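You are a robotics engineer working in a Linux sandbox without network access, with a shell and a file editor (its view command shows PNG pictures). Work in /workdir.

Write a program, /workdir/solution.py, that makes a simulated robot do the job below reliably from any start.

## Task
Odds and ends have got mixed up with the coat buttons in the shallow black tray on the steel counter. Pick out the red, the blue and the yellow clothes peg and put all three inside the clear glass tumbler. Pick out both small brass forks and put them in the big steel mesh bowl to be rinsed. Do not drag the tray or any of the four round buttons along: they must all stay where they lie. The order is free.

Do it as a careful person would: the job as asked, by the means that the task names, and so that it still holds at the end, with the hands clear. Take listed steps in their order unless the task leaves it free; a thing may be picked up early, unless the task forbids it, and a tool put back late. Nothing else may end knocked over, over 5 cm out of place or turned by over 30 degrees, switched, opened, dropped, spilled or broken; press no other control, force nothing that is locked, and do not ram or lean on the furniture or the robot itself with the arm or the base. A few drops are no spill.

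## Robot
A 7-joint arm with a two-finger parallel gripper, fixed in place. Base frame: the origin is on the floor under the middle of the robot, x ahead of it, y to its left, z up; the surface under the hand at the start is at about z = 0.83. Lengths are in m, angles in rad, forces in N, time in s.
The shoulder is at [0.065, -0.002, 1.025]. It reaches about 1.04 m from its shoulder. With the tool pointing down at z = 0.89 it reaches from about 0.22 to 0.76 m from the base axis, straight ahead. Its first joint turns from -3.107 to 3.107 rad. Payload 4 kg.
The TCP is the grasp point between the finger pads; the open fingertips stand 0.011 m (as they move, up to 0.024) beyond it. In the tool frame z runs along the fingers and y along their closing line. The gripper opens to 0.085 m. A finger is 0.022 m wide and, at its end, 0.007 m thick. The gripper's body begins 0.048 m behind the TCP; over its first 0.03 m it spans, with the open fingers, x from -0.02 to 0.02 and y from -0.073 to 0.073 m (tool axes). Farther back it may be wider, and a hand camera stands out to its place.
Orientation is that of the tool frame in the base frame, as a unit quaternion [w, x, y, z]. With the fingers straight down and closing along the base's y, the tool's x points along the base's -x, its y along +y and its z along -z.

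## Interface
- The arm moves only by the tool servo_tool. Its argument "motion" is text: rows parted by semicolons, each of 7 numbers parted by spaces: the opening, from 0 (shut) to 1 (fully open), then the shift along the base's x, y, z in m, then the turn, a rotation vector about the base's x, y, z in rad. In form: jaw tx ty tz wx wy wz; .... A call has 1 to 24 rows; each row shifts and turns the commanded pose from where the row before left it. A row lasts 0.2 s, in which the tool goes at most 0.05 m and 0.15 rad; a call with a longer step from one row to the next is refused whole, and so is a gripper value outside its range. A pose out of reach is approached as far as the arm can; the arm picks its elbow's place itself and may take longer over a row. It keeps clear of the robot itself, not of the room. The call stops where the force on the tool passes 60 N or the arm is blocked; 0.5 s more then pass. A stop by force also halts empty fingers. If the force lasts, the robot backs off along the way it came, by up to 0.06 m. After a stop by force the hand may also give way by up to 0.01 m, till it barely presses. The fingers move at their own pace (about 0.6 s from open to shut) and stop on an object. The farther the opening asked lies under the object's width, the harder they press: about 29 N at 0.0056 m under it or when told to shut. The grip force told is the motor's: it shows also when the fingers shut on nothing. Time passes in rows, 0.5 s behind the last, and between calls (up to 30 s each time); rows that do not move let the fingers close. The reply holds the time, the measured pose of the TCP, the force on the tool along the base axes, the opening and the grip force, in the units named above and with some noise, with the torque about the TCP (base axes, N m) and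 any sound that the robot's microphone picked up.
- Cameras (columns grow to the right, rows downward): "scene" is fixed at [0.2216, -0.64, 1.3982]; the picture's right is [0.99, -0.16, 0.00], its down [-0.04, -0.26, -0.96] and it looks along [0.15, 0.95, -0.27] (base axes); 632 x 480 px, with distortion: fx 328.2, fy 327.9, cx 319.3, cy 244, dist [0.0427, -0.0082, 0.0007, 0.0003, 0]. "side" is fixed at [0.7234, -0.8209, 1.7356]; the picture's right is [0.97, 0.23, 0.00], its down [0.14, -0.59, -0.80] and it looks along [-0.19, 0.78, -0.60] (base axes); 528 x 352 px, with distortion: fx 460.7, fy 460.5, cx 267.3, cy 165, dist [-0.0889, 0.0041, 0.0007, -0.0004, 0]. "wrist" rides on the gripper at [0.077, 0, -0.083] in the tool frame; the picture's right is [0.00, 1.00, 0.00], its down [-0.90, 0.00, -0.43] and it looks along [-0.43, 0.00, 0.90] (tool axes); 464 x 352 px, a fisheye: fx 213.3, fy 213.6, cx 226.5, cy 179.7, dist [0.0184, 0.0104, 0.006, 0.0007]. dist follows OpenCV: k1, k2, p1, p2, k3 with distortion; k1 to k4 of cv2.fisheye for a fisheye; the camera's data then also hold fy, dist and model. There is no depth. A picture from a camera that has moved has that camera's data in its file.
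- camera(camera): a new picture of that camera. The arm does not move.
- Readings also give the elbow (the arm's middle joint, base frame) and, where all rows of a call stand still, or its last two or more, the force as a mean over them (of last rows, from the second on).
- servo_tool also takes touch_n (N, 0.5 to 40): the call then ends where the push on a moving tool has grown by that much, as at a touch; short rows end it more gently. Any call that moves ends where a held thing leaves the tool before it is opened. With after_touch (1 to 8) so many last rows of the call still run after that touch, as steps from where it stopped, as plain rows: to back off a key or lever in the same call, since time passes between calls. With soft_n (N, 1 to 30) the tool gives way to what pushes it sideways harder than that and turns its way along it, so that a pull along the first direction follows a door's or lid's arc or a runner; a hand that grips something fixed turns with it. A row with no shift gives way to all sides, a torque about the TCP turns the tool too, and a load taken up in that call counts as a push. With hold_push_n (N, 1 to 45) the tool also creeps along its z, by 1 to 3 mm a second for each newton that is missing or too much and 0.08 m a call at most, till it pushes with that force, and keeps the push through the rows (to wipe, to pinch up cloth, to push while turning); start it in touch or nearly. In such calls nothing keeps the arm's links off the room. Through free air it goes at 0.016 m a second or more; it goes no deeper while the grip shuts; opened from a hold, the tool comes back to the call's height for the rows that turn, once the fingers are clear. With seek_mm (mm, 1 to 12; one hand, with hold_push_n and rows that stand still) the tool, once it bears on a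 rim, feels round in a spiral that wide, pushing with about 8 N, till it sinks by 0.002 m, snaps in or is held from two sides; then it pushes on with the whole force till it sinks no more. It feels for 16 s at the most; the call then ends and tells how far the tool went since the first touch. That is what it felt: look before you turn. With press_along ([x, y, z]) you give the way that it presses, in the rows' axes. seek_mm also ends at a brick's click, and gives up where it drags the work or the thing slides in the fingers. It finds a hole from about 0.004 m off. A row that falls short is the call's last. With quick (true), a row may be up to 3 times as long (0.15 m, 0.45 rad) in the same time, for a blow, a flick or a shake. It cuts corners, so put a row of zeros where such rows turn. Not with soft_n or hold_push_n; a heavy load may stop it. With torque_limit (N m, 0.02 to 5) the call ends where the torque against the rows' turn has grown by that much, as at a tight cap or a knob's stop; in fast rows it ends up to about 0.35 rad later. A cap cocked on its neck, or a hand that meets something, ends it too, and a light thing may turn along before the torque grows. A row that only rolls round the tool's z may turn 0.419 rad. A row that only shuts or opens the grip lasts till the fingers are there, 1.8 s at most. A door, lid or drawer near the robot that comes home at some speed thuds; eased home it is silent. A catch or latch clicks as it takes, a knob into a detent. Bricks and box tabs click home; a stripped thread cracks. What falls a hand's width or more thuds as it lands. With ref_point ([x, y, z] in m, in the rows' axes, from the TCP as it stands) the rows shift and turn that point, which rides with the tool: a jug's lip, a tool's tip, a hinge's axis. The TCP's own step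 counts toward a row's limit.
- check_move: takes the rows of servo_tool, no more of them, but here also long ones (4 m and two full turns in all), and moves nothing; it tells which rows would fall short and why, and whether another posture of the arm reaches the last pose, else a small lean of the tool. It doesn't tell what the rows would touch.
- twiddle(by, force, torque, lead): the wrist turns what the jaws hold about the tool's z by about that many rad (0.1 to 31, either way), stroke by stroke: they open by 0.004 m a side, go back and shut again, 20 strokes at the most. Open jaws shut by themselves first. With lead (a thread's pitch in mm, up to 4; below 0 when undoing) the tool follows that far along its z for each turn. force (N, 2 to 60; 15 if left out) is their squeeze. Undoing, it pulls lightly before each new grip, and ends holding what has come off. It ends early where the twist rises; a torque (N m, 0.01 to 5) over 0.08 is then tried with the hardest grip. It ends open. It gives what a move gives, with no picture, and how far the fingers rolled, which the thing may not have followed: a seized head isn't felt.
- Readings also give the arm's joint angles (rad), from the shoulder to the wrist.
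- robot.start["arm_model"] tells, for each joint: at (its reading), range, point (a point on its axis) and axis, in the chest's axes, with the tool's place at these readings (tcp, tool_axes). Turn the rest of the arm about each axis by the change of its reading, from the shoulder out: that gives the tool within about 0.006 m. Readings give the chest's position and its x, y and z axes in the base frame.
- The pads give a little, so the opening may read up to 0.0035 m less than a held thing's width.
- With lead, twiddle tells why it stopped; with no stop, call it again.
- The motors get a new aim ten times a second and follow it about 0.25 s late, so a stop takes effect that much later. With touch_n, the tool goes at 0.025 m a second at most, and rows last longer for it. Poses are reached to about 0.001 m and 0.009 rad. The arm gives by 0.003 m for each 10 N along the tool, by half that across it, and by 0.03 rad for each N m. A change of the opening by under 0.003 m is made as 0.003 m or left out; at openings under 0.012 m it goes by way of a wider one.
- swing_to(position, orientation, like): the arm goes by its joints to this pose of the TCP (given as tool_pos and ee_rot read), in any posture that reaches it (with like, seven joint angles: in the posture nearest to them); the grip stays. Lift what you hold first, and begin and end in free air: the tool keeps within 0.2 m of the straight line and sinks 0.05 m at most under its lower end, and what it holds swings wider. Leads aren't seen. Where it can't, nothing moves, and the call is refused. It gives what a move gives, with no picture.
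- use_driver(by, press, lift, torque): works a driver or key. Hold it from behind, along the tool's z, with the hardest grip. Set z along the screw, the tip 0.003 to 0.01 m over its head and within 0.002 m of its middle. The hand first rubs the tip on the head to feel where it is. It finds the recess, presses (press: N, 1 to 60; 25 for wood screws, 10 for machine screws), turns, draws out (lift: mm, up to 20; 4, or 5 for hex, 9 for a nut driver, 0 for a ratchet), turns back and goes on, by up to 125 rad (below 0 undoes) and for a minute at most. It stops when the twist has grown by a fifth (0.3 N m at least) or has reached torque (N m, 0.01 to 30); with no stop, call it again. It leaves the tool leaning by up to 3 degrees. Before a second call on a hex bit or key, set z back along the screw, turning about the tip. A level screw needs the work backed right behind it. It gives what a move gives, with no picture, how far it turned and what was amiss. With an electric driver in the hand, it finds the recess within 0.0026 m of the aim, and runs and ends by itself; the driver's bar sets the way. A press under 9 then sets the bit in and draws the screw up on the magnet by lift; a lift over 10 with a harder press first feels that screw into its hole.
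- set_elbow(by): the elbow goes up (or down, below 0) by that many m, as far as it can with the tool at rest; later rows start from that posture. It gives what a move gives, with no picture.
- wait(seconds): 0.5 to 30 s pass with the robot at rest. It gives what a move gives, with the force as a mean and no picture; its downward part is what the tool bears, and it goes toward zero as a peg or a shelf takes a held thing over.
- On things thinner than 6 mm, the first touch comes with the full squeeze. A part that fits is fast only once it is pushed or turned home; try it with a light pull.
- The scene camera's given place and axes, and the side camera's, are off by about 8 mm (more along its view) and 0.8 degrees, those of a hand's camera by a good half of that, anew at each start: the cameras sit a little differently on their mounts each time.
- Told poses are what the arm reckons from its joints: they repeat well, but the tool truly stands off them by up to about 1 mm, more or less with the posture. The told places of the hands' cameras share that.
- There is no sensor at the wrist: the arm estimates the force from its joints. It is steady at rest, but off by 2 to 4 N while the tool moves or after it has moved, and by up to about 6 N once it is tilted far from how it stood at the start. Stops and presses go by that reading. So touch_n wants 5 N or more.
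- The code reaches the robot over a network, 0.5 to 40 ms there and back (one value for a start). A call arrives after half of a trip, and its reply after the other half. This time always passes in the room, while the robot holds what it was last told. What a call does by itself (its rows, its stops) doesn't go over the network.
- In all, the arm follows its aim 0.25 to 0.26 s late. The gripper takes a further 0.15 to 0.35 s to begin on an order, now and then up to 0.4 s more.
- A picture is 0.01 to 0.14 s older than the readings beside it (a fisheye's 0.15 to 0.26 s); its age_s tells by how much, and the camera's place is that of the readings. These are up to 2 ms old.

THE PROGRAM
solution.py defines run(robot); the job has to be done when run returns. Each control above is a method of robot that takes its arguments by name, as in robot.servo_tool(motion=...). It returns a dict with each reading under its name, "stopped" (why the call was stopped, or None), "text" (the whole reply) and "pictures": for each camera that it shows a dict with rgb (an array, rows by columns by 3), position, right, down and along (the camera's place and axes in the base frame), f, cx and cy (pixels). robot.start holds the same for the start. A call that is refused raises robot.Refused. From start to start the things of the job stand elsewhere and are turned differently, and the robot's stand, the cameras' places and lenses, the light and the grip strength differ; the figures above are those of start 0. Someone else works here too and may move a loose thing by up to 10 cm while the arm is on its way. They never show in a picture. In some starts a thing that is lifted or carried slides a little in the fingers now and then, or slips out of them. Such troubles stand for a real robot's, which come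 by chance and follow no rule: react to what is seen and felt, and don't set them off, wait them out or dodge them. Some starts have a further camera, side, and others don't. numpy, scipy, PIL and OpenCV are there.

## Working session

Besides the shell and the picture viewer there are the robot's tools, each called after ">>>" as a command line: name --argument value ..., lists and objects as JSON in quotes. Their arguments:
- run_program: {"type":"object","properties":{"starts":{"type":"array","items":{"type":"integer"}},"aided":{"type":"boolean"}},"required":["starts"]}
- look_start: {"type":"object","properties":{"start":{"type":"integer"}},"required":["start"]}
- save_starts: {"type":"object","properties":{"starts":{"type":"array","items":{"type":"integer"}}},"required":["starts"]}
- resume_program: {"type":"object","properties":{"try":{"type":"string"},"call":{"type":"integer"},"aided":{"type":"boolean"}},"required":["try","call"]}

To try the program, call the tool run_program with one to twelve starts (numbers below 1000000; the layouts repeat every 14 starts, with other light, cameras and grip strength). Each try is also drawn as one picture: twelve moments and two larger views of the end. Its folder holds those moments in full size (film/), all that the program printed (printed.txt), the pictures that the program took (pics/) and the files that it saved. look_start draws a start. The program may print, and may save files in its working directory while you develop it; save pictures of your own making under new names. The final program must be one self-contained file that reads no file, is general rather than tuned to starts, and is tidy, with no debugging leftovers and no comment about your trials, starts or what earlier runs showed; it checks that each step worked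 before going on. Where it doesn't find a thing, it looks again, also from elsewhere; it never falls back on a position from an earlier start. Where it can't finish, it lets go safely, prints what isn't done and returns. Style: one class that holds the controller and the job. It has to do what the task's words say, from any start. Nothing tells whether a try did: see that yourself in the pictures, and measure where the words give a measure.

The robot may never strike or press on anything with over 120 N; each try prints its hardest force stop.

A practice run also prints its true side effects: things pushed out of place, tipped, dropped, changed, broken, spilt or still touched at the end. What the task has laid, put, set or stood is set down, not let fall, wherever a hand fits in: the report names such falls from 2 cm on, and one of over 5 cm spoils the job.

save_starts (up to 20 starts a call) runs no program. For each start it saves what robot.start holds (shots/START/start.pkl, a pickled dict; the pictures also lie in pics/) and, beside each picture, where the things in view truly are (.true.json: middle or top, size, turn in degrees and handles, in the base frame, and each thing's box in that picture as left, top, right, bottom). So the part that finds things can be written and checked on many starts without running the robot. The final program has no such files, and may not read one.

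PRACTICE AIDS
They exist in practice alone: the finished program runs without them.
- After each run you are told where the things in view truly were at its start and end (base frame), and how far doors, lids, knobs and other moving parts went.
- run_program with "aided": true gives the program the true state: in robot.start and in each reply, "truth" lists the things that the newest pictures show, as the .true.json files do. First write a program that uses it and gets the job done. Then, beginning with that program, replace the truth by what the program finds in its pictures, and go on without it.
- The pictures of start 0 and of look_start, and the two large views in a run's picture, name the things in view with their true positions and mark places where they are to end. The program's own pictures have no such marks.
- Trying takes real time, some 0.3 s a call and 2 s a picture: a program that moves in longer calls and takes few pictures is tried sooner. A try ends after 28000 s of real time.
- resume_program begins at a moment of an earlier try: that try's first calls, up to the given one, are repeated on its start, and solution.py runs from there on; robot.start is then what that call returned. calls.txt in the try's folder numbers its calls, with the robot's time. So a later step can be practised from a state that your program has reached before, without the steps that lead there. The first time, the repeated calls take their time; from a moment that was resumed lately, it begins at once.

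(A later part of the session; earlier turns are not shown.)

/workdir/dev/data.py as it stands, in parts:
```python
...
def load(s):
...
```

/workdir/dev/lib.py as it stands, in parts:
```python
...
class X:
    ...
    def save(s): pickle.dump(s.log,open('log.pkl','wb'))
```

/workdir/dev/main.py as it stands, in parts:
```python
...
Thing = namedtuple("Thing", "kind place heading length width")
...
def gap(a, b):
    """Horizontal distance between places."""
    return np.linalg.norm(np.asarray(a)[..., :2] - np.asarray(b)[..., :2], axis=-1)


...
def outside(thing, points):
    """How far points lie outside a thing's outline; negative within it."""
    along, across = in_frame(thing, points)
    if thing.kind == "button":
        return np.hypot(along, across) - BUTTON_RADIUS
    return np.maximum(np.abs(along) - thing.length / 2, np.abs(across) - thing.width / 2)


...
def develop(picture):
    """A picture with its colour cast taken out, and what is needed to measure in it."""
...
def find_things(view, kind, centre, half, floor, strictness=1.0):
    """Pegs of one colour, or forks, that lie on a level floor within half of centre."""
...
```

```bash
cd /workdir && python3 - <<'EOF'
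import glob, json, numpy as np
from PIL import Image
def pics(run): return sorted(glob.glob(f'runs/{run}/pics/*_wrist.png'))
ims=[]
for run,idx in (('045_start71',[-1]),('045_start77',[-1]),('045_start75',[-2])):
    p=pics(run)
    for i in idx: ims.append(Image.open(p[i]).convert('RGB')); print(p[i])
print(sorted(glob.glob('runs/045_start71/film/*'))[-4:])
W=Image.new('RGB',(464*3,352))
for k,im in enumerate(ims): W.paste(im,(464*k,0))
W.save('dev/m_final.png')
EOF
sed -i 's/if M.gap(d\[.position.\],tray.place)>0.2: continue/if M.gap(d["position"],tray.place)>0.22: continue/' dev/t_traymove.py
cat > dev/t_things.py <<'EOF'
import sys, json, glob, numpy as np
from PIL import Image
sys.path.insert(0,'/workdir/dev')
import main as M
run=sys.argv[1]
cx,cy,h=map(float,sys.argv[2:5])
tray=M.Thing('tray',np.array([cx,cy,0.83]),np.radians(h),0.32,0.24)
for f in sorted(glob.glob(f'/workdir/runs/{run}/pics/*_wrist.json')):
    d=json.load(open(f))
    if M.gap(d['position'],tray.place)>0.2 or int(f.split('/')[-1][:3])<30: continue
    d['rgb']=np.array(Image.open(f.replace('.json','.png')).convert('RGB'))
    v=M.develop(d)
    T=[t for k in M.KINDS for t in M.find_things(v,k,tray.place,0.24,0.834) if M.outside(tray,t.place)<0]
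    print(f.split('/')[-1][:3], np.round(d['position'],2), ' '.join('%s(%.0f %.0f %.0f)'%(t.kind[:3],t.place[0]*1e3,t.place[1]*1e3,np.degrees(t.heading)) for t in T))
EOF
python3 dev/t_things.py 045_start78 0.49 -0.385 0
```

```text
runs/045_start71/pics/185_wrist.png
runs/045_start77/pics/183_wrist.png
runs/045_start75/pics/247_wrist.png
['runs/045_start71/film/08_136s.png', 'runs/045_start71/film/09_166s.png', 'runs/045_start71/film/10_187s.png', 'runs/045_start71/film/11_215s.png']
035 [ 0.46 -0.39  1.15] bra(578 -429 -60) bra(495 -390 -90) blu(417 -439 1) yel(573 -346 1) red(417 -351 -89)
039 [ 0.62 -0.5   0.99] bra(575 -431 -60) blu(419 -439 -1)
061 [ 0.46 -0.39  1.15] bra(494 -388 -90) blu(416 -437 -1) yel(572 -344 -0) red(416 -349 -90)
065 [ 0.49 -0.46  0.99] bra(488 -390 -90) blu(412 -437 0) yel(565 -348 1) red(412 -352 -90)
075 [ 0.46 -0.39  1.15] bra(487 -359 -90) blu(416 -437 -0) yel(573 -344 1) red(417 -348 -89)
078 [ 0.48 -0.41  0.96] bra(481 -357 -90) yel(563 -342 1) red(413 -345 -90)
087 [ 0.46 -0.39  1.15] bra(486 -359 -90) blu(416 -437 -1) yel(572 -345 0) red(417 -349 -90)
091 [ 0.36 -0.44  1.02] bra(486 -362 -90) blu(417 -439 0) yel(572 -347 2) red(417 -350 -90)
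096 [ 0.36 -0.44  1.02] bra(487 -361 -90) blu(448 -440 -0) yel(574 -346 2) red(417 -350 -90)
100 [ 0.38 -0.52  1.06] 
102 [ 0.38 -0.53  1.  ] 
112 [ 0.46 -0.39  1.15] bra(486 -359 -90) yel(573 -344 0) red(416 -349 -90)
116 [ 0.52 -0.34  1.02] yel(578 -343 -0)
121 [ 0.52 -0.34  1.02] yel(612 -345 2)
124 [ 0.38 -0.52  1.07] 
127 [ 0.38 -0.53  1.  ] 
136 [ 0.46 -0.39  1.15] bra(486 -360 -90) red(417 -349 -89)
139 [ 0.41 -0.41  0.99] bra(477 -359 -90) red(409 -348 -90)
153 [ 0.46 -0.39  1.15] bra(487 -359 -90) red(442 -451 -23)
157 [ 0.39 -0.43  1.02] bra(487 -364 -90) red(443 -454 -23)
162 [ 0.39 -0.43  1.02] bra(487 -364 -90)
179 [ 0.46 -0.39  1.15] bra(487 -360 -90)
182 [ 0.49 -0.45  0.99] bra(481 -361 -90)
202 [ 0.46 -0.39  1.15] 
```

View /workdir/dev/m_final.png

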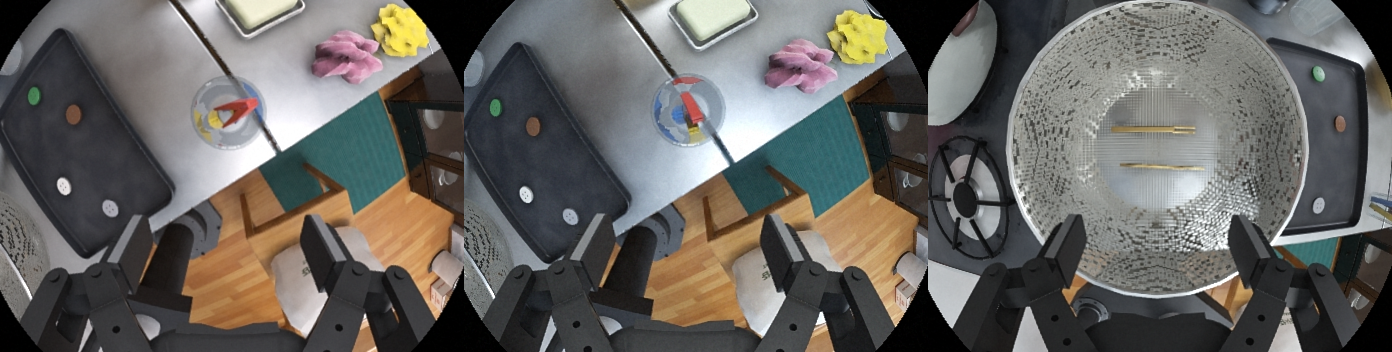

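```bash
cd /workdir && for s in 70 71 72 73 75 76 77 78 79 88; do cmp solution.py runs/045_start$s/solution.py && echo -n "same "; done; echo; grep -c "^class " solution.py; grep -n "^class \|^import\|^from" solution.py; grep -h Setback runs/045_start*/printed.txt | sort | uniq -c
```

```text
same same same same same same same same same same 
2
7:from collections import Counter, namedtuple
8:from contextlib import suppress
9:from functools import cache
10:from itertools import product
12:import cv2
13:import numpy as np
14:from scipy.optimize import least_squares
15:from scipy.spatial.transform import Rotation
92:class Setback(Exception):
583:class Sorter:
      4 Setback: it slipped out of the fingers
      3 Setback: the fingers did not get hold of it
```

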